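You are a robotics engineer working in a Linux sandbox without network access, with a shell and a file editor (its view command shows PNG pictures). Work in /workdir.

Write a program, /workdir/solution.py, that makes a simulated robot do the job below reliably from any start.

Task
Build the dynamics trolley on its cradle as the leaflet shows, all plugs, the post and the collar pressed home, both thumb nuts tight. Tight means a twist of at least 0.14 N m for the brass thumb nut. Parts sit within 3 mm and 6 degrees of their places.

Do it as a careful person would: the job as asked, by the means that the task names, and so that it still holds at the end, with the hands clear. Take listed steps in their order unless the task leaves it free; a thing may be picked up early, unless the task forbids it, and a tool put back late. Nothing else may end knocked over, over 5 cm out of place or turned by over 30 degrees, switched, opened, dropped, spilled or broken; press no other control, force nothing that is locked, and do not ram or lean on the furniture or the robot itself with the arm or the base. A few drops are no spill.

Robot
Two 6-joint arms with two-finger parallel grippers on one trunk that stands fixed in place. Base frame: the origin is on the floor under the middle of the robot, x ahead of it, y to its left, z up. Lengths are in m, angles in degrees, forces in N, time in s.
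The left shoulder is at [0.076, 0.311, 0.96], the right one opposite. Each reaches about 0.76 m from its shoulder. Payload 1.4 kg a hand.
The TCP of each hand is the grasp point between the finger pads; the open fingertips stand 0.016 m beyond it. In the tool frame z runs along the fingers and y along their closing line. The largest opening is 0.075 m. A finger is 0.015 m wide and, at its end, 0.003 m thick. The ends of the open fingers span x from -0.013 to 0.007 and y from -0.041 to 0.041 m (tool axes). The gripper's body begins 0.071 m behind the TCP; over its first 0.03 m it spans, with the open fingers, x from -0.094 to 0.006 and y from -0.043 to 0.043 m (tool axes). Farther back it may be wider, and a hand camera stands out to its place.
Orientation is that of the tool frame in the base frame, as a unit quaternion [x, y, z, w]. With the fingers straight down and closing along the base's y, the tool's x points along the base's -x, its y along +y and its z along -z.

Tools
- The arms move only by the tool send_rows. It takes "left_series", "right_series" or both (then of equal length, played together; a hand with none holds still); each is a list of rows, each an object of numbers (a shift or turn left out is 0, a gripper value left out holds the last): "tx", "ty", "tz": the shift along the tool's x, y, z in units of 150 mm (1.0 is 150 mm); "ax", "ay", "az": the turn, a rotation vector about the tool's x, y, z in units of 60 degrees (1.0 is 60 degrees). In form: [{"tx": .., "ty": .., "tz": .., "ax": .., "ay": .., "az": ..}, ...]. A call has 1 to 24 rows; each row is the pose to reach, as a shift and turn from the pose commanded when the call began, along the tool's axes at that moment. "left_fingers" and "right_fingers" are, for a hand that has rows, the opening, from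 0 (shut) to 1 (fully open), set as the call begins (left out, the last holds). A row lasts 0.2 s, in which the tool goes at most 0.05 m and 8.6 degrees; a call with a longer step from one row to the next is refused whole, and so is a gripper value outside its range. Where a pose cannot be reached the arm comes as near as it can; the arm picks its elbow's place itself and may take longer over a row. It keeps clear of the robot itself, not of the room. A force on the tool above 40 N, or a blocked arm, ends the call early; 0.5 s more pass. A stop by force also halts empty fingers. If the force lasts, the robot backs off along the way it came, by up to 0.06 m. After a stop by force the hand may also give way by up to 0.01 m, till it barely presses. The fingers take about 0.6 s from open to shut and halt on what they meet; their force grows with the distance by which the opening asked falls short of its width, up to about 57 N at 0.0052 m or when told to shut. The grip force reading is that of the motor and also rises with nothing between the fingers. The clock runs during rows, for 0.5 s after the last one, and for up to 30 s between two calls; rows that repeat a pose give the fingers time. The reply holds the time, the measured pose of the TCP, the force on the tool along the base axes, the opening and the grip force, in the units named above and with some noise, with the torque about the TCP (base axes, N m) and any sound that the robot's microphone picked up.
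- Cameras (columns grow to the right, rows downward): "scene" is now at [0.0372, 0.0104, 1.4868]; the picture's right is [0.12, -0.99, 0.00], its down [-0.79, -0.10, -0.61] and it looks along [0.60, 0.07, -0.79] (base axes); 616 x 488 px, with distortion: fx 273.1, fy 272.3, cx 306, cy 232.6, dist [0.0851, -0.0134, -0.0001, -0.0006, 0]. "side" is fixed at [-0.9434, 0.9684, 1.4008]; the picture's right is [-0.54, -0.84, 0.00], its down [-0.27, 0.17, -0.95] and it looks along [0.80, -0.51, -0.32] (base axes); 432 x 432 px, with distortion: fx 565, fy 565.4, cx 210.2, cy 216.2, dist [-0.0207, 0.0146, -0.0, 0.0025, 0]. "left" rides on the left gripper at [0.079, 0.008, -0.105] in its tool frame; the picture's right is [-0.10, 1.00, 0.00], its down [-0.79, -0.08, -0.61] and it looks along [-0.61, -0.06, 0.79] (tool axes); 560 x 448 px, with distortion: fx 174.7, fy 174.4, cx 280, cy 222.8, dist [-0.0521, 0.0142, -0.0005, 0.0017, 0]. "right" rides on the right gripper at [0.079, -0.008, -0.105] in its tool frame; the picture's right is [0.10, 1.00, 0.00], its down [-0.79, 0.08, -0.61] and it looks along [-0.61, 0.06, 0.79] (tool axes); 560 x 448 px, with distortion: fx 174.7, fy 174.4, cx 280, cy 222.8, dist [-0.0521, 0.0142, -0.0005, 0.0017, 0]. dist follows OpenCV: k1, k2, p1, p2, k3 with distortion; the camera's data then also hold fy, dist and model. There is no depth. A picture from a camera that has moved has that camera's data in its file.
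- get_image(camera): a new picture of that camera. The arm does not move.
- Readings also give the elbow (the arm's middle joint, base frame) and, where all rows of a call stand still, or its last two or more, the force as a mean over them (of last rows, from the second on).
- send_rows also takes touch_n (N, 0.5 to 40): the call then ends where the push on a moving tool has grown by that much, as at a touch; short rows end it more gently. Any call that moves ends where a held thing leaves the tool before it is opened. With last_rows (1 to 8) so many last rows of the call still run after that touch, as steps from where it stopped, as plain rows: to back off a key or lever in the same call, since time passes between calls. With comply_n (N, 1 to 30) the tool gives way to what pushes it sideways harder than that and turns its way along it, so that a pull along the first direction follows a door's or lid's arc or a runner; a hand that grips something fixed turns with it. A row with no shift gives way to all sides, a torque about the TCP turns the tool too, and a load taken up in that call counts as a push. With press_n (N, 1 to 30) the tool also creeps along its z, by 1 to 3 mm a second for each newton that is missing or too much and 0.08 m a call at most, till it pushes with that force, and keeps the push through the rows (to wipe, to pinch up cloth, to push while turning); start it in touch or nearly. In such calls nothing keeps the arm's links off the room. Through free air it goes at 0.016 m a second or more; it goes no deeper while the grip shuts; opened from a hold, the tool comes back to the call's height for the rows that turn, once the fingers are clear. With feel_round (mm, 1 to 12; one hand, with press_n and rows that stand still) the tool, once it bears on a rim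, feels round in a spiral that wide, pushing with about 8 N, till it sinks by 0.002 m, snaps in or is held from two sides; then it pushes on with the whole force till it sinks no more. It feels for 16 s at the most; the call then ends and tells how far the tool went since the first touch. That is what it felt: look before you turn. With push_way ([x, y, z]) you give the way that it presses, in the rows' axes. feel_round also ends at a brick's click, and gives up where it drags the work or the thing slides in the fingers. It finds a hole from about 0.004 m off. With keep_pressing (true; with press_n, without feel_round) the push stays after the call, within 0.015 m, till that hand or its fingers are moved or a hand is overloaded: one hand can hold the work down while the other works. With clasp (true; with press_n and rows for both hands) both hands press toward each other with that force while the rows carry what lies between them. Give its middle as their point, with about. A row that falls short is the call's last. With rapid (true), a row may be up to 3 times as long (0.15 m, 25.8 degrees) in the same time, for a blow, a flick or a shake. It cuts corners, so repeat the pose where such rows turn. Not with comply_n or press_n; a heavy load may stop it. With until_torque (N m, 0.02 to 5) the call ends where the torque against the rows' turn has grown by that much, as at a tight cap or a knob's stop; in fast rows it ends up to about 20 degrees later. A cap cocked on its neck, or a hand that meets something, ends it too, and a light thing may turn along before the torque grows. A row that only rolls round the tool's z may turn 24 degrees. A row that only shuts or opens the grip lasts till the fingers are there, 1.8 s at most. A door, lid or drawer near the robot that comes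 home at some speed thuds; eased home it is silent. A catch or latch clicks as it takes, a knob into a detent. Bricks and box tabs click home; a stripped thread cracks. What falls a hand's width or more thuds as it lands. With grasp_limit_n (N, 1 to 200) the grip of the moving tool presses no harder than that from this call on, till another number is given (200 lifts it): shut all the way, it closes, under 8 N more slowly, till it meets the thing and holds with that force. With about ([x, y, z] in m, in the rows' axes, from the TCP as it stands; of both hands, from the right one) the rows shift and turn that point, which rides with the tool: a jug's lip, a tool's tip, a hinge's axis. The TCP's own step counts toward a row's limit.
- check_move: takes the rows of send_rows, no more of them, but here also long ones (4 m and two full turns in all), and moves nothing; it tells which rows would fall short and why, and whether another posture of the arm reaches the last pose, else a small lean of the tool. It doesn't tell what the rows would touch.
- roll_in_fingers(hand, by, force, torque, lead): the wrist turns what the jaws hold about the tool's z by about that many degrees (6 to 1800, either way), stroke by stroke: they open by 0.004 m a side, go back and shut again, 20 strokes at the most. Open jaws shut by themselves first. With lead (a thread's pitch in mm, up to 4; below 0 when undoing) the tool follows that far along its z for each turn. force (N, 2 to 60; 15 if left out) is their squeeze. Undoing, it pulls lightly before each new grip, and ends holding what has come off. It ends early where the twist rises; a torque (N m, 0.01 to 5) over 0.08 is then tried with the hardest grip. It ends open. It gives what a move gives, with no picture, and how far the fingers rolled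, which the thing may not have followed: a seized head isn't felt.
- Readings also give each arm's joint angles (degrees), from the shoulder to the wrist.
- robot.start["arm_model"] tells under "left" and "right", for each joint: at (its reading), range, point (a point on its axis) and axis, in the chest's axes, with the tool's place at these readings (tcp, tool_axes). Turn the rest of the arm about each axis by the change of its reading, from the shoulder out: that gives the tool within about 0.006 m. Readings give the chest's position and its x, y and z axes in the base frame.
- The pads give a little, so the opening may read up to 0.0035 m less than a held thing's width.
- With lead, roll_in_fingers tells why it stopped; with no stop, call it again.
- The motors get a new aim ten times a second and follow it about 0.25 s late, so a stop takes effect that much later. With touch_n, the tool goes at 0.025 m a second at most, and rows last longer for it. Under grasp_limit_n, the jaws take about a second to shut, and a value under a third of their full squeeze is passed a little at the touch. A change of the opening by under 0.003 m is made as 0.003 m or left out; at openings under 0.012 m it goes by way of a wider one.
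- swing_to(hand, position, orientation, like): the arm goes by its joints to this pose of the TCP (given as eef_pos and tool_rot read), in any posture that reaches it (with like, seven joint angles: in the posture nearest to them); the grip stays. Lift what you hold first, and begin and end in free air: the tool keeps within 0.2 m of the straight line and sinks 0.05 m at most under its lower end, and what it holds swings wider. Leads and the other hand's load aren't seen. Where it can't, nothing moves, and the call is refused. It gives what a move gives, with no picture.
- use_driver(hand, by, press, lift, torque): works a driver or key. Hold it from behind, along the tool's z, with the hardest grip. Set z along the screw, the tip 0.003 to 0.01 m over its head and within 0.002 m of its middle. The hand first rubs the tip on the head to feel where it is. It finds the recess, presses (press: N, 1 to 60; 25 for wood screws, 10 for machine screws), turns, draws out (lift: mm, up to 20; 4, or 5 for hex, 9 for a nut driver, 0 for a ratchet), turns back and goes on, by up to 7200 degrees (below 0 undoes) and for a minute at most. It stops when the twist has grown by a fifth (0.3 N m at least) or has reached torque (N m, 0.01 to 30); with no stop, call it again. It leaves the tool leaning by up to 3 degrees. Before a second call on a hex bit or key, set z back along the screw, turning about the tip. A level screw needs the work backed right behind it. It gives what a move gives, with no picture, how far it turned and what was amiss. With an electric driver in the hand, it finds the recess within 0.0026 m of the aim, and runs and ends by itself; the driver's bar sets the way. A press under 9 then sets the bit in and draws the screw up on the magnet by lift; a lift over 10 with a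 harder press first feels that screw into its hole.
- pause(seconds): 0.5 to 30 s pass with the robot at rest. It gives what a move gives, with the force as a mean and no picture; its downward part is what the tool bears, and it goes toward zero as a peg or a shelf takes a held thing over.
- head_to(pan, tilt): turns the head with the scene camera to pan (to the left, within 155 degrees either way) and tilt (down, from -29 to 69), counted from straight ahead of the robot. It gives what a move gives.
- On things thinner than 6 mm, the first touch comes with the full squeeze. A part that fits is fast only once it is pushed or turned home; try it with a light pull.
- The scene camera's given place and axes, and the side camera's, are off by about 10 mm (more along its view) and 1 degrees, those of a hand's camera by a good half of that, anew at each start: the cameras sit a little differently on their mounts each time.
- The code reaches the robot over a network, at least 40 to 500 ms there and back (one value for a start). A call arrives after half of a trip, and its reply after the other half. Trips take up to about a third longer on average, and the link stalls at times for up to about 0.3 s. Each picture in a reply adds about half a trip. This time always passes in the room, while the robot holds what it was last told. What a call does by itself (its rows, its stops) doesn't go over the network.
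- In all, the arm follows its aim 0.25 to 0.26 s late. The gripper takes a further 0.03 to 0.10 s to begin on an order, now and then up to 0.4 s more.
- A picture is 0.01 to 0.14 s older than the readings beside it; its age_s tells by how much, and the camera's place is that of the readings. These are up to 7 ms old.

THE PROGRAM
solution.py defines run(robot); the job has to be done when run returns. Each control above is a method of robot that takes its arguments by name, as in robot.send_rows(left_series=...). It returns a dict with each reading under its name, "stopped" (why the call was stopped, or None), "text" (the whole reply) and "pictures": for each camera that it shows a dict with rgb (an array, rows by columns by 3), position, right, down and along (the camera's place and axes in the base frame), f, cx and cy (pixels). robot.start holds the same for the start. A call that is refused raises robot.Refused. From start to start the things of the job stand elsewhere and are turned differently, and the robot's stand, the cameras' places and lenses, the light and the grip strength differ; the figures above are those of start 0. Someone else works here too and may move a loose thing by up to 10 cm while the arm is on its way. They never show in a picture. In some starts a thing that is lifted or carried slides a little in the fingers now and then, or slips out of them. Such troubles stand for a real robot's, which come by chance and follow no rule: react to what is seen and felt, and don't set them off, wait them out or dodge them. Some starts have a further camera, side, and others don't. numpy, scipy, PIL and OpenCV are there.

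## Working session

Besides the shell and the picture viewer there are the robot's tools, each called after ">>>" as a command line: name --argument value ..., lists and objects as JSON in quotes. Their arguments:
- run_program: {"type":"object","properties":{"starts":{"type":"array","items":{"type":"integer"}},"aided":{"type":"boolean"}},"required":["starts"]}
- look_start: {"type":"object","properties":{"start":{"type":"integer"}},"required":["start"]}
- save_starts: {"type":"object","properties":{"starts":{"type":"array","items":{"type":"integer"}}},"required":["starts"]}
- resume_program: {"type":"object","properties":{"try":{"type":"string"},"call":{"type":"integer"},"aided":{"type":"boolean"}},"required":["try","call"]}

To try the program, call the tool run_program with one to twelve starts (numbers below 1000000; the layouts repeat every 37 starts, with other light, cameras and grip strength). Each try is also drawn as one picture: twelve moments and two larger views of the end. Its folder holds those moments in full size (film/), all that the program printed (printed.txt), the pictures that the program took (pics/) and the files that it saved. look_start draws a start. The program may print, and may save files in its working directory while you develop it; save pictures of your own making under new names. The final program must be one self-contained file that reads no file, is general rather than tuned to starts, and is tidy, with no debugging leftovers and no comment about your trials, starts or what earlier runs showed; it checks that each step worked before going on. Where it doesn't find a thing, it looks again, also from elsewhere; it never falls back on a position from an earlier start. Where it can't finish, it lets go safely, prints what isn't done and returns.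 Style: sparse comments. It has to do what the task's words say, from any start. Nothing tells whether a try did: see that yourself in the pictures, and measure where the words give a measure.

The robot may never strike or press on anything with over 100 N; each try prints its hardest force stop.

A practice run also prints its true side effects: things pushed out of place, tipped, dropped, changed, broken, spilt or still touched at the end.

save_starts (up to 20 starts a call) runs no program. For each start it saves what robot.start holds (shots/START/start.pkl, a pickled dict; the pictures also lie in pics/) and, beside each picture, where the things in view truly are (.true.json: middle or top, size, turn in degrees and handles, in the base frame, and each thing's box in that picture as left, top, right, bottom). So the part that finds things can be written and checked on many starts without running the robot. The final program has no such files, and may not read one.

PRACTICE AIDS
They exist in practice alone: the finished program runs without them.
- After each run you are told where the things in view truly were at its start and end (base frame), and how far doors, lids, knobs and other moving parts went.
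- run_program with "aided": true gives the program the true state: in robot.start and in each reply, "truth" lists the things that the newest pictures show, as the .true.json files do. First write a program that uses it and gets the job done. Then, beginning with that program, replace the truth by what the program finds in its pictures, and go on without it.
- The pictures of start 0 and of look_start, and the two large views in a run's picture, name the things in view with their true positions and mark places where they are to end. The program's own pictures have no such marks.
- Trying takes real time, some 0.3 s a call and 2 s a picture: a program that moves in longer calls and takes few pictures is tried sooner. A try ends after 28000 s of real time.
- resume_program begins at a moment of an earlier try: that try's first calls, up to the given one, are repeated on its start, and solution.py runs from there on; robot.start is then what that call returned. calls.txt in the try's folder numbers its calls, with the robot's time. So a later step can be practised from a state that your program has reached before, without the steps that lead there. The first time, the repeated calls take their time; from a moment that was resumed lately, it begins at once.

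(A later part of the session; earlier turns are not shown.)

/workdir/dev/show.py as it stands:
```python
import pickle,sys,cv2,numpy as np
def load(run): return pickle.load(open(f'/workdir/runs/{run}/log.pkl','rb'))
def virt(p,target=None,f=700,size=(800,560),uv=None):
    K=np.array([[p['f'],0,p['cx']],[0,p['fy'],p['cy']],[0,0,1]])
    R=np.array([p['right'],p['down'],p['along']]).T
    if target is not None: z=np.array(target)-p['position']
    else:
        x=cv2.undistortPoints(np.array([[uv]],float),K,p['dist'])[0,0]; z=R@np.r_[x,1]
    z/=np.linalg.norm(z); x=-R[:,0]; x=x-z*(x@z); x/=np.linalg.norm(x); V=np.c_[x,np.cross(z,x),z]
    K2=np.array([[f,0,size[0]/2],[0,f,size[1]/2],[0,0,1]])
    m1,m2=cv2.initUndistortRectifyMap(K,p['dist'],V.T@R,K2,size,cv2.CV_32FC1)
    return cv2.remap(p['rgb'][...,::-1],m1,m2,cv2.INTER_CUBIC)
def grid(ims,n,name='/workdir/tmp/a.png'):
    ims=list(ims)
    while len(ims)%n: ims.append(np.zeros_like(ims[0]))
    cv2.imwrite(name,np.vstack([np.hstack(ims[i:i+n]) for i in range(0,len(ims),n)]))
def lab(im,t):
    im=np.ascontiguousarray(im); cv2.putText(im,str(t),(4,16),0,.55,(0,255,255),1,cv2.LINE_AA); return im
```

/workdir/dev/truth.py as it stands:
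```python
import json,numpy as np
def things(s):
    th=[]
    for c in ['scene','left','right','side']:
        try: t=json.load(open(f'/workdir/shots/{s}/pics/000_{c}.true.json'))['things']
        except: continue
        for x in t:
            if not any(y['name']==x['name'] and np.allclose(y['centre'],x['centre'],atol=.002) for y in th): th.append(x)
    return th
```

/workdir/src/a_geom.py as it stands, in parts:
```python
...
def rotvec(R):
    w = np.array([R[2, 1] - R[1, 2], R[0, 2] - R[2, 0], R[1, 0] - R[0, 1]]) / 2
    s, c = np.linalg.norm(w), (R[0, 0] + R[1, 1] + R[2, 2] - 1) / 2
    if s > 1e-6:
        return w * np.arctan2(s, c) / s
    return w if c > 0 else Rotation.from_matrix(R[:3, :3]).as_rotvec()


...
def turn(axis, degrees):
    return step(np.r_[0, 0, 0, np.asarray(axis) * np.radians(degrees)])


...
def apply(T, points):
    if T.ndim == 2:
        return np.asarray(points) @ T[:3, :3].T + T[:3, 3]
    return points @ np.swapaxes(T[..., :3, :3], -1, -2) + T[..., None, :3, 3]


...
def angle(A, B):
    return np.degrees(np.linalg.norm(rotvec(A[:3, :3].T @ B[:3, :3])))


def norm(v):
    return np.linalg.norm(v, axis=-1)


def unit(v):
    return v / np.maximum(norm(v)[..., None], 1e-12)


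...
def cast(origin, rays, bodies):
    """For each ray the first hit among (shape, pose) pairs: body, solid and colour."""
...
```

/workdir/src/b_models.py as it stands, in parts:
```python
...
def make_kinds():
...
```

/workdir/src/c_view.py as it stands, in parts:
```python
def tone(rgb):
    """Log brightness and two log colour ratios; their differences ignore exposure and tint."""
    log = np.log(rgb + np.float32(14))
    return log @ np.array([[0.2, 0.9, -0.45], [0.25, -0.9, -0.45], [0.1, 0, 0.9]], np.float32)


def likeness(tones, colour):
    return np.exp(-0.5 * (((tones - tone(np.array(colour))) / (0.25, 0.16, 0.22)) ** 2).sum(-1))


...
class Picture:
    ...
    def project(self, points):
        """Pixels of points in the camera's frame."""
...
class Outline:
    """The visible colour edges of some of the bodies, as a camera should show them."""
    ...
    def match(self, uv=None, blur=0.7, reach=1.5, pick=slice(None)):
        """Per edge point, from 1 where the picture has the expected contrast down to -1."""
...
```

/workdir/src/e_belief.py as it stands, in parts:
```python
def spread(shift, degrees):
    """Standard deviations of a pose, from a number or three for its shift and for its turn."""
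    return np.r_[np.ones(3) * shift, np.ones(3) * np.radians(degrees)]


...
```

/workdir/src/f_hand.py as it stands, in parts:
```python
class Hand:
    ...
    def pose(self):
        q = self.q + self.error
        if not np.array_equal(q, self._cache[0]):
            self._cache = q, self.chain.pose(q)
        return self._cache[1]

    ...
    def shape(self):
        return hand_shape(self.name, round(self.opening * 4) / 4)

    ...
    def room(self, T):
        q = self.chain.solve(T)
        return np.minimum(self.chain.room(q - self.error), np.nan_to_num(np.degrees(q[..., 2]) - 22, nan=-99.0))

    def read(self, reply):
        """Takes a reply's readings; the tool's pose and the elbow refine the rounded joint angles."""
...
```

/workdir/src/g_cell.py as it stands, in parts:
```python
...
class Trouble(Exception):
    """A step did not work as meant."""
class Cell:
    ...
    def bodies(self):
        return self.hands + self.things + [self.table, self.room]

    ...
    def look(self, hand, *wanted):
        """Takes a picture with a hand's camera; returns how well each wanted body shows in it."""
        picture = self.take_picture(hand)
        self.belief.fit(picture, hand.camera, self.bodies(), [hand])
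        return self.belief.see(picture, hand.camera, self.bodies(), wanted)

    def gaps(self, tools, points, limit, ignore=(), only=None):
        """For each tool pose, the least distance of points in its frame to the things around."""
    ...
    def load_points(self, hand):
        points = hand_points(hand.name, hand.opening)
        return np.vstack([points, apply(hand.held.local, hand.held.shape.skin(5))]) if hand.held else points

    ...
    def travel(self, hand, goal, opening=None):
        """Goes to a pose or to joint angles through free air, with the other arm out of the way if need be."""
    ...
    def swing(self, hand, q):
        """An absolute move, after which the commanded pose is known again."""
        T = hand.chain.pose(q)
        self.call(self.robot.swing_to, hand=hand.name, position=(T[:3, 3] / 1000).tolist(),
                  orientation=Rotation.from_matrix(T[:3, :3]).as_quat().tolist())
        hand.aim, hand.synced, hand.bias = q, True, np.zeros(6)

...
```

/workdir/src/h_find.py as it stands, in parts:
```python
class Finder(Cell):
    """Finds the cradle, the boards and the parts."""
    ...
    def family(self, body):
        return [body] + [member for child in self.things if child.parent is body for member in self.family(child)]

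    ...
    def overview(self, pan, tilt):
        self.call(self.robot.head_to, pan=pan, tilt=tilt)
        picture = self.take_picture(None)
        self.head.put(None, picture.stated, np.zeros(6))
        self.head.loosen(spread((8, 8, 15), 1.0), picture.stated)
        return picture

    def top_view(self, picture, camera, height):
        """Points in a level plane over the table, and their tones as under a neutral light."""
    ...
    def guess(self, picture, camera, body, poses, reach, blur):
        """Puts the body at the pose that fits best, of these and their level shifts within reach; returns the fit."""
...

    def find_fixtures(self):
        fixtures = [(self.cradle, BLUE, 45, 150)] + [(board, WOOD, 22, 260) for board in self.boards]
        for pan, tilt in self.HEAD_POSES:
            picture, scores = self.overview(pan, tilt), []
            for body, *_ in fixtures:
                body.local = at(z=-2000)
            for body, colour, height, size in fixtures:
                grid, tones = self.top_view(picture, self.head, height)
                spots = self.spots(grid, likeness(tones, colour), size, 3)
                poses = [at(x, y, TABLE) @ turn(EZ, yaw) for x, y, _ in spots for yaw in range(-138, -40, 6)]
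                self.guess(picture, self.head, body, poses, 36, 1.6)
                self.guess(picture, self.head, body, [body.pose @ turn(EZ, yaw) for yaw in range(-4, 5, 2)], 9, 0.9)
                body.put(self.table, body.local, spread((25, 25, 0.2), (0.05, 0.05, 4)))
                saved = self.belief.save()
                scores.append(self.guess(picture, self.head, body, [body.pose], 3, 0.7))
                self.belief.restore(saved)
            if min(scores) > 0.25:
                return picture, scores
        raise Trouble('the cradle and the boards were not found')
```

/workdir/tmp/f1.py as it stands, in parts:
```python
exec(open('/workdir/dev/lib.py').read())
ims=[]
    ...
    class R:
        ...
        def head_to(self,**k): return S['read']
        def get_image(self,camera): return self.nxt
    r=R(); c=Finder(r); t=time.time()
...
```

View /workdir/tmp/a.png

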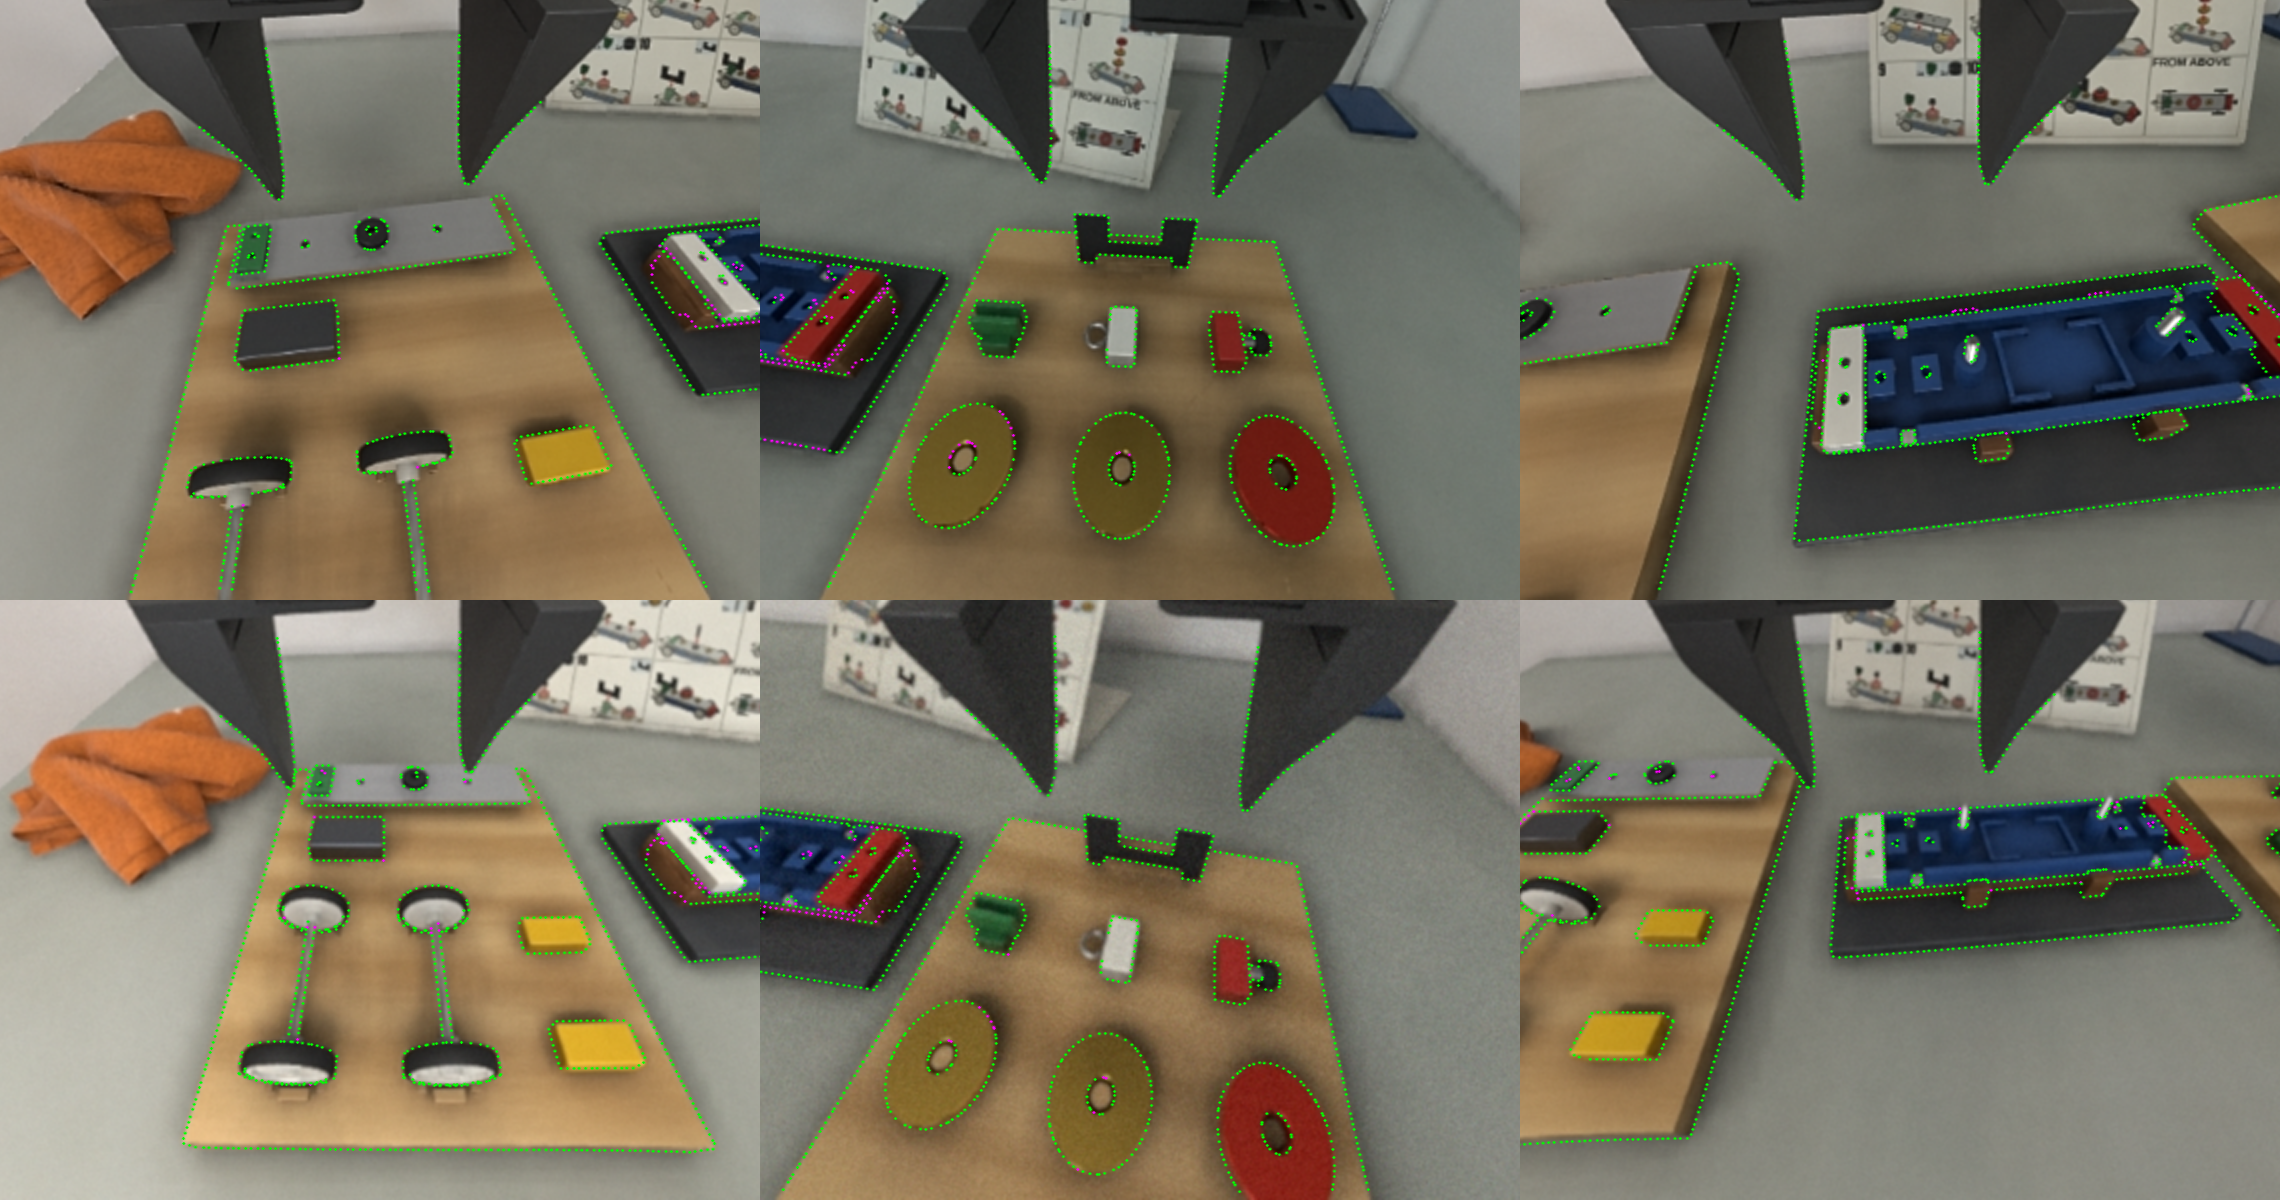

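```bash
cd /workdir; python3 - <<'E'
p='src/h_find.py'; s=open(p).read()
s=s[:s.index('    def find_fixtures(self):')]
s+='''    def viewpoints(self, hand, point, distance):
        """Poses from which the hand's camera sees the point clear of the fingers, the handiest first."""
        heading = np.degrees(np.arctan2(*(point - hand.chain.points[0])[1::-1]))
        target = hand.mount[:3, 3] + distance * unit(np.array([-0.3, 0, 0.95]))
        choices = np.array(list(itertools.product((0, -30, 30), range(-15, 61, 15), (0, -40, 40))))
        tools = np.array([at(*point) @ turn(EZ, heading + a) @ turn(EY, 180 - pitch) @ turn(EZ, roll) @ at(*-target)
                          for a, pitch, roll in choices])
        order = np.argsort(np.abs(choices) @ (0.3, 1, 0.3))
        return [T for T in tools[order[hand.room(tools[order]) > 8]] if self.gaps(T, self.load_points(hand), 25) >= 25]

    def view(self, hand, point, distance, choice=0):
        """Takes the camera to a viewpoint; each choice looks from another side."""
        tools = self.viewpoints(hand, point, distance)
        for _ in range(choice):
            tools = [T for T in tools if angle(T, tools[0]) > 35] or tools
        if tools:
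            self.travel(hand, tools[0])
        return bool(tools)

    def nearest_hands(self, point):
        return sorted(self.hands, key=lambda hand: norm(hand.chain.points[0] - point))

    def on_table(self):
        return [b for root in [self.cradle] + self.boards + self.parts if root.parent is self.table for b in self.family(root)]

    def find_fixtures(self):
        fixtures = [(self.cradle, BLUE, 45, 150)] + [(board, WOOD, 22, 260) for board in self.boards]
        for pan, tilt in self.HEAD_POSES:
            picture = self.overview(pan, tilt)
            for body, *_ in fixtures:
                body.local = at(z=-2000)
            for body, colour, height, size in fixtures:
                grid, tones = self.top_view(picture, self.head, height)
                spots = self.spots(grid, likeness(tones, colour), size, 3)
                poses = [at(x, y, TABLE) @ turn(EZ, yaw) for x, y, _ in spots for yaw in range(-138, -40, 6)]
                self.guess(picture, self.head, body, poses, 36, 1.6)
                body.put(self.table, body.local, spread((25, 25, 0.2), (0.05, 0.05, 4)))
            scores = self.belief.see(picture, self.head, self.bodies(), self.on_table())
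            if all(scores.get(body, 0) > 0.45 for body, *_ in fixtures):
                return scores
        raise Trouble('the cradle and the boards were not found')

    def survey(self):
        for hand in self.hands:
            if hand.q[0] * hand.side < -0.2 or hand.pose[2, 3] < 900:
                self.travel(hand, hand.home)
            self.swing(hand, hand.home)
        seen = self.find_fixtures()
        for hand, board in zip(self.hands, sorted(self.boards, key=lambda b: -b.pose[1, 3])):
            for fixture in (board, self.cradle):
                for choice in range(3):
                    self.view(hand, apply(fixture.pose, fixture.shape.centre), 270, choice)
                    scores = self.look(hand, *self.family(fixture))
                    if scores.get(fixture, 0) > 0.45:
                        seen.update((body, max(score, seen.get(body, 0))) for body, score in scores.items())
                        break
                else:
                    raise Trouble(f'the {hand.name} camera does not show the {fixture.name}')
            self.travel(hand, hand.home)
        for part in self.parts:
            if seen.get(part, 0) < 0.25:
                self.lose(part)
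        return seen

    def lose(self, part):
        part.put(self.table, at(z=-2000), np.zeros(6))
        part.found = False

    def strange(self, picture, camera, colour):
        """Where on the table a colour shows that nothing known explains."""
        grid, tones = self.top_view(picture, camera, 18)
        eye = camera.pose[:3, 3]
        like = likeness(tones, colour)
        chosen = cv2.dilate(like.astype(np.float32), np.ones((5, 5))) > 0.25
        expected = np.zeros_like(like)
        colours = cast(eye, unit(grid[chosen] - eye), [(b.shape, b.pose) for b in self.bodies()])[2]
        expected[chosen] = np.where(colours[:, 0] < 0, 1, likeness(tone(np.abs(colours)), colour))
        return grid, np.maximum(like - cv2.dilate(expected.astype(np.float32), np.ones((3, 3))), 0)
'''
open(p,'w').write(s)
E
cat > dev/lib.py <<'E'
import sys,os,pickle,time,glob,traceback,json
sys.path.insert(0,'/workdir/dev')
for _f in sorted(glob.glob('/workdir/src/*.py')): exec(compile(open(_f).read(),_f,'exec'))
np.set_printoptions(precision=2,suppress=True,linewidth=170)
from show import grid,lab
from truth import things
def overlay(pic,cam,bodies,wanted,scale=3,box=None,flip=True):
    im=cv2.resize(np.clip(pic.rgb[...,::-1],0,255).astype(np.uint8),None,fx=scale,fy=scale,interpolation=cv2.INTER_CUBIC)
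    o=Outline(pic,cam,[(b.shape,b.pose) for b in bodies],[bodies.index(b) for b in wanted],3)
    if len(o.uv):
        for (u,v),m in zip((o.uv+.5)*scale-.5,o.match()): cv2.circle(im,(int(u*16),int(v*16)),13,(0,255,0) if m>.3 else (255,0,255),-1,cv2.LINE_AA,4)
    if box: im=im[box[1]*scale:box[3]*scale,box[0]*scale:box[2]*scale]
    return cv2.rotate(im,cv2.ROTATE_180) if flip else im
class Rec:
    """Records all calls."""
    def __init__(s,robot,n=0): s.robot=robot; s.start=robot.start; s.Refused=robot.Refused; s.log=[]; s.n=n; s.t=0; s.truth=None
    def __getattr__(s,name):
        if name.startswith('__'): raise AttributeError(name)
        def f(**k):
            r=getattr(s.robot,name)(**k); s.n+=1; s.log.append((s.n,name,k,r)); s.t=r.get('time_s',s.t)
            if 'truth' in r and name=='get_image': s.truth=r['truth']
            return r
        return f
    def save(s): pickle.dump((s.start,s.log),open('log.pkl','wb'))
class Replay:
    Refused=RuntimeError
    def __init__(s,run): s.start,s.log=pickle.load(open(glob.glob(f'/workdir/runs/{run}*/log.pkl')[0],'rb')); s.i=0; s.n=0; s.t=0; s.truth=None
    def __getattr__(s,name):
        if name.startswith('__'): raise AttributeError(name)
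        def f(**k):
            n,nm,kk,r=s.log[s.i]; assert nm==name,(n,nm,name); s.i+=1; s.n=n; s.t=r.get('time_s',s.t)
            if 'truth' in r and name=='get_image': s.truth=r['truth']
            return r
        return f
def dump(c,name):
    r=c.robot; c.robot=None
    try:
        class P(pickle.Pickler):
            def persistent_id(s,o):
                for k,v in c.kinds.items():
                    if o is v: return ('kind',k)
                    if o is v.shape: return ('shape',k)
                if o is c.kinds: return ('kinds',0)
        for h in c.hands: h.picture._tones={}
        P(open(name,'wb')).dump(c)
    finally: c.robot=r
def load(name,robot=None):
    kinds=make_kinds()
    class U(pickle.Unpickler):
        def persistent_load(s,p): return kinds if p[0]=='kinds' else kinds[p[1]] if p[0]=='kind' else kinds[p[1]].shape
    c=U(open(name,'rb')).load(); c.robot=robot; return c
E
cat > solution.py <<'E'
import sys; sys.path.insert(0,'/workdir/dev')
from lib import *
def run(robot):
    r=Rec(robot); c=Finder(r)
    try:
        seen=c.survey(); print([(b.name,round(float(v),2)) for b,v in seen.items() if v<.55])
        print(c.cradle.pose[:2,3],[np.degrees(h.error) for h in c.hands])
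        dump(c,'surveyed.pkl')
        n=sum(not p.found for p in c.parts)
        if n:
            pic=c.overview(0,52); c.belief.see(pic,c.head,c.bodies(),c.on_table())
            g,l=c.strange(pic,c.head,YELLOW)
            for i,p in enumerate(list(c.spots(g,l,30,n))):
                h=c.nearest_hands(p)[0]
                for k in range(2):
                    c.view(h,p,170,k); c.look(h,*c.on_table()); c.spot=p; dump(c,f'close{i}{k}.pkl')
    except Exception: traceback.print_exc(file=sys.stdout)
    r.save()
E
```

```text
(no output)
```

>>> run_program --starts '[0,6]' --aided true

```text
start 0: the program ran to its end; ended at 47 s after 26 calls; force stops 0; side effects: none; picture: runs/013_start0/film.png
truly, at the start (base frame, m): wheel set middle [0.4, 0.535, 0.785], turned -93.0 degrees; wheel set middle [0.396, 0.457, 0.785], turned -93.0 degrees; ballast block middle [0.509, 0.514, 0.772], turned -93.0 degrees; trolley deck middle [0.571, 0.451, 0.779], turned -93.0 degrees; brass mass middle [0.447, -0.135, 0.776], turned 177.0 degrees; brass mass middle [0.444, -0.215, 0.776], turned 177.0 degrees; red mass middle [0.44, -0.295, 0.777], turned 177.0 degrees; timing card middle [0.578, -0.221, 0.789], turned -93.0 degrees; axle keeper middle [0.313, 0.451, 0.749], turned 100.0 degrees; brass thumb nut middle [0.372, -0.127, 0.769], turned 177.0 degrees; axle keeper middle [0.379, 0.3, 0.749], turned 6.0 degrees; brass thumb nut middle [0.369, -0.192, 0.769], turned 177.0 degrees; mass post middle [0.365, -0.297, 0.778], turned 177.0 degrees; grip collar middle [0.367, -0.247, 0.769], turned 177.0 degrees; card clip middle [0.517, -0.133, 0.773], turned -93.0 degrees; red buffer middle [0.51, -0.293, 0.766], turned -93.0 degrees
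truly, at the end (base frame, m): wheel set middle [0.4, 0.535, 0.785], turned -93.0 degrees; wheel set middle [0.396, 0.457, 0.785], turned -93.0 degrees; ballast block middle [0.509, 0.514, 0.772], turned -93.0 degrees; trolley deck middle [0.571, 0.451, 0.779], turned -93.0 degrees; brass mass middle [0.447, -0.135, 0.776], turned 177.0 degrees; brass mass middle [0.444, -0.215, 0.776], turned 177.0 degrees; red mass middle [0.44, -0.295, 0.777], turned 177.0 degrees; timing card middle [0.578, -0.221, 0.789], turned -93.0 degrees; axle keeper middle [0.313, 0.451, 0.749], turned 100.0 degrees; brass thumb nut middle [0.372, -0.127, 0.769], turned 177.0 degrees; axle keeper middle [0.379, 0.3, 0.749], turned 6.0 degrees; brass thumb nut middle [0.369, -0.192, 0.769], turned 177.0 degrees; mass post middle [0.365, -0.297, 0.778], turned 177.0 degrees; grip collar middle [0.367, -0.247, 0.769], turned 177.0 degrees; card clip middle [0.517, -0.133, 0.773], turned -93.0 degrees; red buffer middle [0.51, -0.293, 0.766], turned -93.0 degrees
[('keeper', -0.01), ('keeper', 0.0), ('post', 0.37)]
[543.48  95.75] [array([ 0.28, -0.82,  0.96, -1.67, -0.41, -0.9 ]), array([-1.69, -0.05,  0.14,  0.44, -2.34,  1.39])]

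start 6: the program ran to its end; ended at 35 s after 22 calls; force stops 0; side effects: none; picture: runs/013_start6/film.png
truly, at the start (base frame, m): wheel set middle [0.423, 0.441, 0.785], turned -90.0 degrees; wheel set middle [0.423, 0.363, 0.785], turned -90.0 degrees; ballast block middle [0.533, 0.425, 0.772], turned -90.0 degrees; trolley deck middle [0.598, 0.365, 0.779], turned -90.0 degrees; brass mass middle [0.473, -0.185, 0.776], turned 180.0 degrees; brass mass middle [0.473, -0.265, 0.776], turned 180.0 degrees; red mass middle [0.473, -0.345, 0.777], turned 180.0 degrees; timing card middle [0.608, -0.265, 0.789], turned -90.0 degrees; axle keeper middle [0.403, 0.508, 0.749], turned -149.0 degrees; brass thumb nut middle [0.398, -0.18, 0.769], turned 180.0 degrees; axle keeper middle [0.549, 0.221, 0.749], turned -167.0 degrees; brass thumb nut middle [0.398, -0.245, 0.769], turned 180.0 degrees; mass post middle [0.398, -0.35, 0.778], turned 180.0 degrees; grip collar middle [0.398, -0.3, 0.769], turned 180.0 degrees; card clip middle [0.543, -0.18, 0.773], turned -90.0 degrees; red buffer middle [0.543, -0.34, 0.766], turned -90.0 degrees
truly, at the end (base frame, m): wheel set middle [0.423, 0.441, 0.785], turned -90.0 degrees; wheel set middle [0.423, 0.363, 0.785], turned -90.0 degrees; ballast block middle [0.533, 0.425, 0.772], turned -90.0 degrees; trolley deck middle [0.598, 0.365, 0.779], turned -90.0 degrees; brass mass middle [0.473, -0.185, 0.776], turned 180.0 degrees; brass mass middle [0.473, -0.265, 0.776], turned 180.0 degrees; red mass middle [0.473, -0.345, 0.777], turned 180.0 degrees; timing card middle [0.608, -0.265, 0.789], turned -90.0 degrees; axle keeper middle [0.403, 0.508, 0.749], turned -149.0 degrees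; brass thumb nut middle [0.398, -0.18, 0.769], turned 180.0 degrees; axle keeper middle [0.549, 0.221, 0.749], turned -167.0 degrees; brass thumb nut middle [0.398, -0.245, 0.769], turned 180.0 degrees; mass post middle [0.398, -0.35, 0.778], turned 180.0 degrees; grip collar middle [0.398, -0.3, 0.769], turned 180.0 degrees; card clip middle [0.543, -0.18, 0.773], turned -90.0 degrees; red buffer middle [0.543, -0.34, 0.766], turned -90.0 degrees
[('keeper', -0.02), ('keeper', -0.0), ('post', 0.39)]
[540.92  50.13] [array([-0.85,  0.19, -0.26,  0.52, -1.61,  0.87]), array([-0.97, -0.46,  0.63, -0.11, -2.16,  0.6 ])]
```

```bash
cd /workdir; cat > tmp/k1.py <<'E'
import sys; sys.path.insert(0,'/workdir/dev')
from lib import *
ims=[]
for f in sorted(glob.glob('runs/013*/close*.pkl')):
    c=load(f); h=c.nearest_hands(c.spot)[0]; pic=h.picture
    u,v=pic.project(apply(inv(h.camera.pose),c.spot)).astype(int); print(f,c.spot,u,v)
    ims.append(overlay(pic,h.camera.pose,c.bodies(),c.things,scale=4,box=(u-55,v-45,u+55,v+45)))
grid(ims,4)
E
python3 tmp/k1.py
cat > tmp/lay.py <<'E'
import sys; sys.path.insert(0,'/workdir/dev')
from lib import *
out={}
for s in range(37):
    st=pickle.load(open(f'shots/{s}/start.pkl','rb'))
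    class R:
        start=st
        def head_to(self,**k): return st
        def get_image(self,camera): return st
    c=Finder(R()); 
    try: sc=c.find_fixtures()
    except Trouble as e: print(s,e); sc={}
    th=things(s); g=lambda n:[x for x in th if x['name']==n]
    d=g('ballast block')[0]; k=g('timing card')[0]
    L=at(*np.array(d['centre'][:2])*1000,TABLE)@turn(EZ,d['yaw'])@at(60,-35); Rr=at(*np.array(k['centre'][:2])*1000,TABLE)@turn(EZ,k['yaw'])@at(0,-110)
    off=((L-c.boards[0].pose)+(Rr-c.boards[1].pose))[:3,3]/2
    C=at(*(c.cradle.pose[:3,3]+off)[:2],TABLE)@turn(EZ,-90)
    out[s]=dict(L=L,R=Rr,C=C,keepers=g('axle keeper'))
    print(s,C[:2,3].round(),round(np.degrees(rotvec(c.cradle.pose))[2]),round(float(sc.get(c.cradle,0)),2),L[:2,3].round(),Rr[:2,3].round(),off.round(),[(x['centre'],x['yaw'],x['size']) for x in g('axle keeper') if x['centre'][2]<.755])
pickle.dump(out,open('tmp/layouts.pkl','wb'))
E
python3 tmp/lay.py
```

```text
runs/013_start0/close00.pkl [323. 445. 758.] 285 154
runs/013_start0/close01.pkl [323. 445. 758.] 284 161
runs/013_start0/close10.pkl [383. 289. 758.] 281 156
runs/013_start0/close11.pkl [383. 289. 758.] 282 160
runs/013_start6/close00.pkl [401. 511. 758.] 282 164
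runs/013_start6/close01.pkl [401. 511. 758.] 277 159
0 [538. 101.] -89 0.65 [471. 456.] [ 468. -215.] [-2. -6.  0.] [([0.313, 0.451, 0.749], 100.0, [0.04, 0.018, 0.024]), ([0.379, 0.3, 0.749], 6.0, [0.04, 0.018, 0.024])]
1 [438. -52.] -91 0.72 [398. 293.] [ 411. -362.] [-3. -1. -0.] [([0.243, 0.181, 0.749], 71.0, [0.04, 0.018, 0.024])]
2 [589.  50.] -90 0.67 [594. 381.] [ 518. -254.] [ 2.  2. -0.] []
3 [488. 100.] -90 0.66 [459. 417.] [ 460. -223.] [ 2. -3. -0.] [([0.292, 0.38, 0.749], -90.0, [0.04, 0.018, 0.024]), ([0.406, 0.571, 0.749], -172.0, [0.04, 0.018, 0.024])]
4 [438. -51.] -90 0.65 [444. 263.] [ 396. -373.] [ 3.  4. -0.] []
5 [ 538. -100.] -90 0.6 [490. 246.] [ 507. -406.] [ 4. -8. -0.] [([0.314, 0.338, 0.749], -138.0, [0.04, 0.018, 0.024])]
6 [538.  50.] -91 0.68 [498. 365.] [ 498. -265.] [-6. -2.  0.] [([0.403, 0.508, 0.749], -149.0, [0.04, 0.018, 0.024]), ([0.549, 0.221, 0.749], -167.0, [0.04, 0.018, 0.024])]
7 [439.  48.] -90 0.69 [398. 365.] [ 380. -268.] [ -2. -12.   0.] [([0.249, 0.23, 0.749], 123.0, [0.04, 0.018, 0.024]), ([0.345, 0.223, 0.749], -169.0, [0.04, 0.018, 0.024])]
8 the cradle and the boards were not found
8 [-1. -1.] 0 0.0 [448. 386.] [ 434. -273.] [-1. -1.  0.] []
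9 [588.   0.] -90 0.62 [521. 301.] [ 539. -307.] [ -1. -10.   0.] [([0.431, 0.163, 0.749], 175.0, [0.04, 0.018, 0.024])]
10 [488.  49.] -90 0.62 [449. 396.] [ 416. -262.] [  6. -10.   0.] []
11 [589.  49.] -89 0.64 [542. 386.] [ 544. -262.] [  0. -10.  -0.] []
12 the cradle and the boards were not found
12 [-8. -2.] 0 0.0 [435. 376.] [ 441. -261.] [-8. -2. -0.] [([0.327, 0.23, 0.749], 28.0, [0.04, 0.018, 0.024])]
13 the cradle and the boards were not found
13 [557. 208.] -89 0.0 [496. 213.] [ 422. -415.] [ 75. 309.   0.] []
14 the cradle and the boards were not found
14 [585. 358.] -89 0.0 [573. 363.] [ 573. -267.] [  2. 306.  -0.] []
15 the cradle and the boards were not found
15 [573. 279.] -90 0.0 [516. 282.] [ 542. -372.] [  0. 333.   0.] [([0.412, 0.131, 0.749], -5.0, [0.04, 0.018, 0.024])]
16 [589.   0.] -90 0.68 [573. 359.] [ 559. -315.] [-7.  1. -0.] []
17 [538.  96.] -91 0.7 [536. 415.] [ 474. -211.] [10. -6.  0.] []
18 [488. -52.] -90 0.69 [461. 297.] [ 450. -361.] [22. -7.  0.] [([0.349, 0.161, 0.749], -178.0, [0.04, 0.018, 0.024])]
19 [488.  -3.] -91 0.73 [432. 306.] [ 431. -316.] [ 17. -11.  -0.] [([0.27, 0.255, 0.749], 105.0, [0.04, 0.018, 0.024])]
20 [538.  49.] -90 0.64 [464. 369.] [ 512. -273.] [ 5. -2. -0.] [([0.312, 0.482, 0.749], -96.0, [0.04, 0.018, 0.024])]
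21 the cradle and the boards were not found
21 [567. 271.] -89 0.0 [546. 264.] [ 570. -369.] [-41. 310.  -0.] [([0.371, 0.202, 0.749], -114.0, [0.04, 0.018, 0.024])]
22 [438.  48.] -90 0.57 [388. 370.] [ 426. -265.] [ 4. -3. -0.] [([0.346, 0.232, 0.749], 0.0, [0.04, 0.018, 0.024])]
23 [437.  99.] -90 0.6 [362. 393.] [ 415. -211.] [10.  2. -0.] [([0.344, 0.25, 0.749], -165.0, [0.04, 0.018, 0.024])]
24 [439. -50.] -91 0.59 [388. 270.] [ 425. -358.] [11. -3.  0.] [([0.28, 0.104, 0.749], 19.0, [0.04, 0.018, 0.024]), ([0.24, 0.175, 0.749], 125.0, [0.04, 0.018, 0.024])]
25 the cradle and the boards were not found
25 [  7. -13.] 0 0.0 [421. 394.] [ 418. -266.] [  7. -13.   0.] []
26 [439.  -1.] -90 0.66 [425. 323.] [ 373. -306.] [-8.  6.  0.] []
27 [438. -52.] -90 0.66 [379. 297.] [ 387. -362.] [-5. -6.  0.] []
28 [489. -53.] -92 0.67 [414. 260.] [ 470. -360.] [ 7. 12. -0.] [([0.417, 0.398, 0.749], -4.0, [0.04, 0.018, 0.024])]
29 [538. -50.] -90 0.64 [463. 275.] [ 520. -359.] [-2.  2. -0.] [([0.4, 0.117, 0.749], -2.0, [0.04, 0.018, 0.024])]
30 [588. 101.] -89 0.58 [565. 424.] [ 530. -212.] [ 11. -23.   0.] [([0.473, 0.27, 0.749], 29.0, [0.04, 0.018, 0.024])]
31 [538.  98.] -91 0.7 [464. 418.] [ 527. -211.] [ 3.  2. -0.] []
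32 [537. -51.] -91 0.6 [501. 286.] [ 457. -373.] [ 7. -0.  0.] []
33 [589. -51.] -90 0.61 [548. 265.] [ 533. -367.] [10.  6. -0.] [([0.58, 0.121, 0.749], 31.0, [0.04, 0.018, 0.024])]
34 the cradle and the boards were not found
34 [ 529. -170.] -90 0.0 [502. 395.] [ 478. -201.] [   7. -262.    0.] [([0.339, 0.352, 0.749], -86.0, [0.04, 0.018, 0.024])]
35 [588.  -1.] -91 0.65 [548. 344.] [ 521. -308.] [3. 1. 0.] []
36 the cradle and the boards were not found
36 [16.  6.] 0 0.0 [451. 337.] [ 434. -317.] [16.  6.  0.] []
```

View /workdir/tmp/a.png

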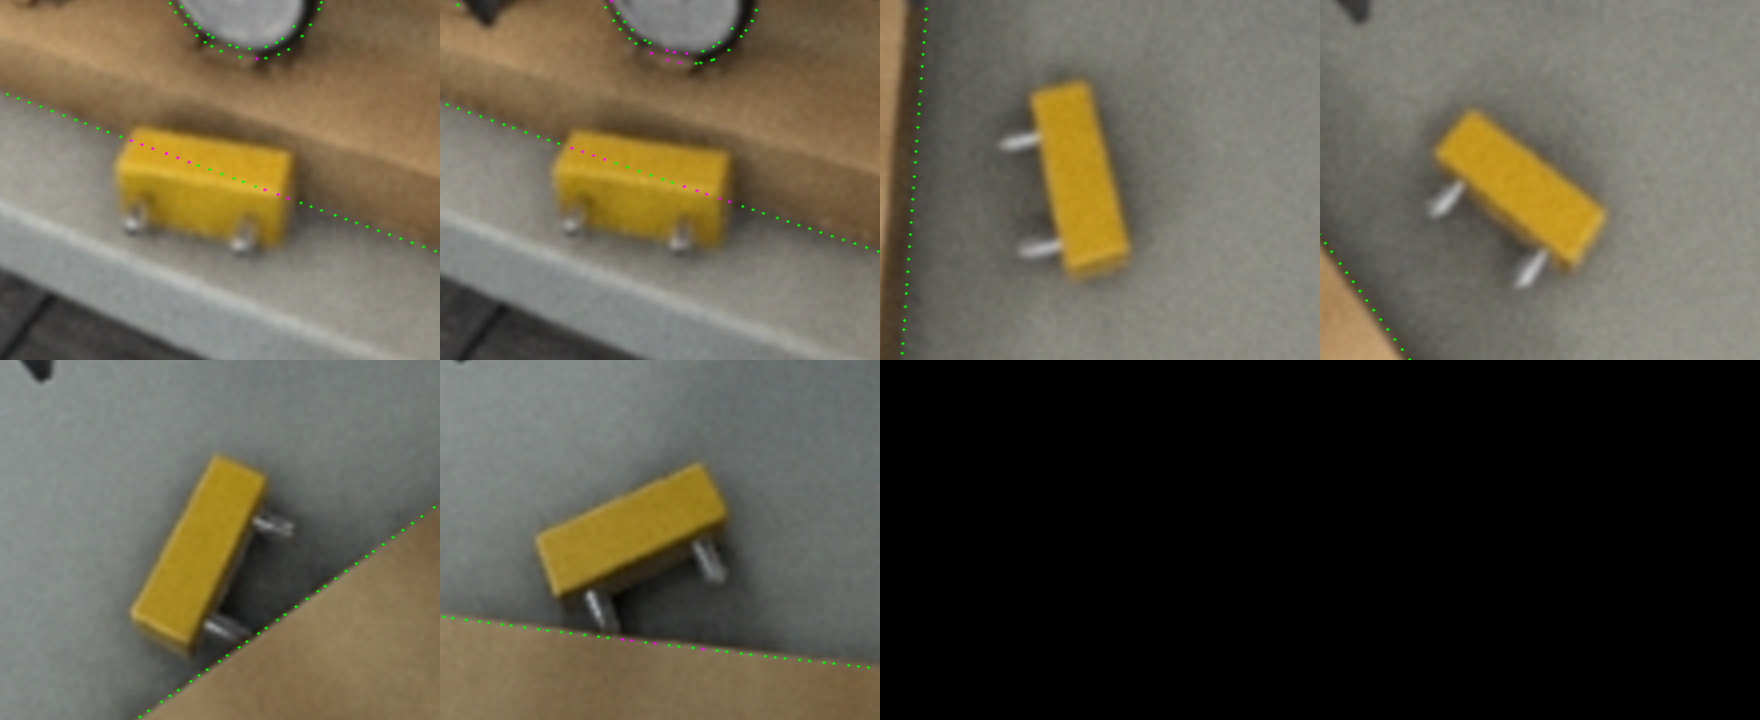

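```bash
cd /workdir; cat > tmp/k2.py <<'E'
import sys; sys.path.insert(0,'/workdir/dev')
from lib import *
r=Replay('013_start6'); c=Finder(r); c.survey()
pic=c.overview(0,52); c.belief.see(pic,c.head,c.bodies(),c.on_table())
g,l=c.strange(pic,c.head,YELLOW); g,t=c.top_view(pic,c.head,18)
i=np.unravel_index(norm(g-[549,221,758]).argmin(),l.shape); print(t[i[0]-3:i[0]+4,i[1]],tone(np.array(YELLOW))); print(l[i[0]-6:i[0]+7,i[1]-4:i[1]+5])
a=overlay(pic,c.head.pose,c.bodies(),[c.cradle],scale=5,box=(100,180,330,340),flip=False)
cv2.imwrite('tmp/a.png',a)
E
python3 tmp/k2.py
```

```text
[[ 2.8   0.19 -0.89]
 [ 2.79  0.2  -0.89]
 [ 2.78  0.2  -0.84]
 [ 2.76  0.19 -0.8 ]
 [ 2.72  0.17 -0.75]
 [ 2.7   0.15 -0.67]
 [ 2.7   0.13 -0.55]] [ 2.7   0.25 -1.39]
[[0.   0.   0.   0.07 0.22 0.18 0.02 0.   0.  ]
 [0.   0.   0.   0.01 0.04 0.06 0.01 0.   0.  ]
 [0.   0.   0.   0.   0.04 0.13 0.04 0.   0.  ]
 [0.   0.   0.   0.   0.07 0.26 0.11 0.01 0.01]
 [0.   0.   0.   0.   0.07 0.32 0.2  0.02 0.01]
 [0.   0.   0.   0.   0.04 0.25 0.24 0.05 0.01]
 [0.   0.   0.   0.   0.02 0.16 0.27 0.1  0.03]
 [0.   0.   0.   0.   0.01 0.09 0.26 0.19 0.07]
 [0.   0.   0.   0.   0.   0.05 0.23 0.26 0.1 ]
 [0.   0.   0.   0.   0.   0.02 0.18 0.32 0.12]
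 [0.   0.   0.   0.   0.   0.01 0.12 0.28 0.13]
 [0.   0.   0.   0.   0.   0.01 0.05 0.17 0.11]
 [0.   0.   0.   0.   0.   0.   0.01 0.04 0.04]]
```

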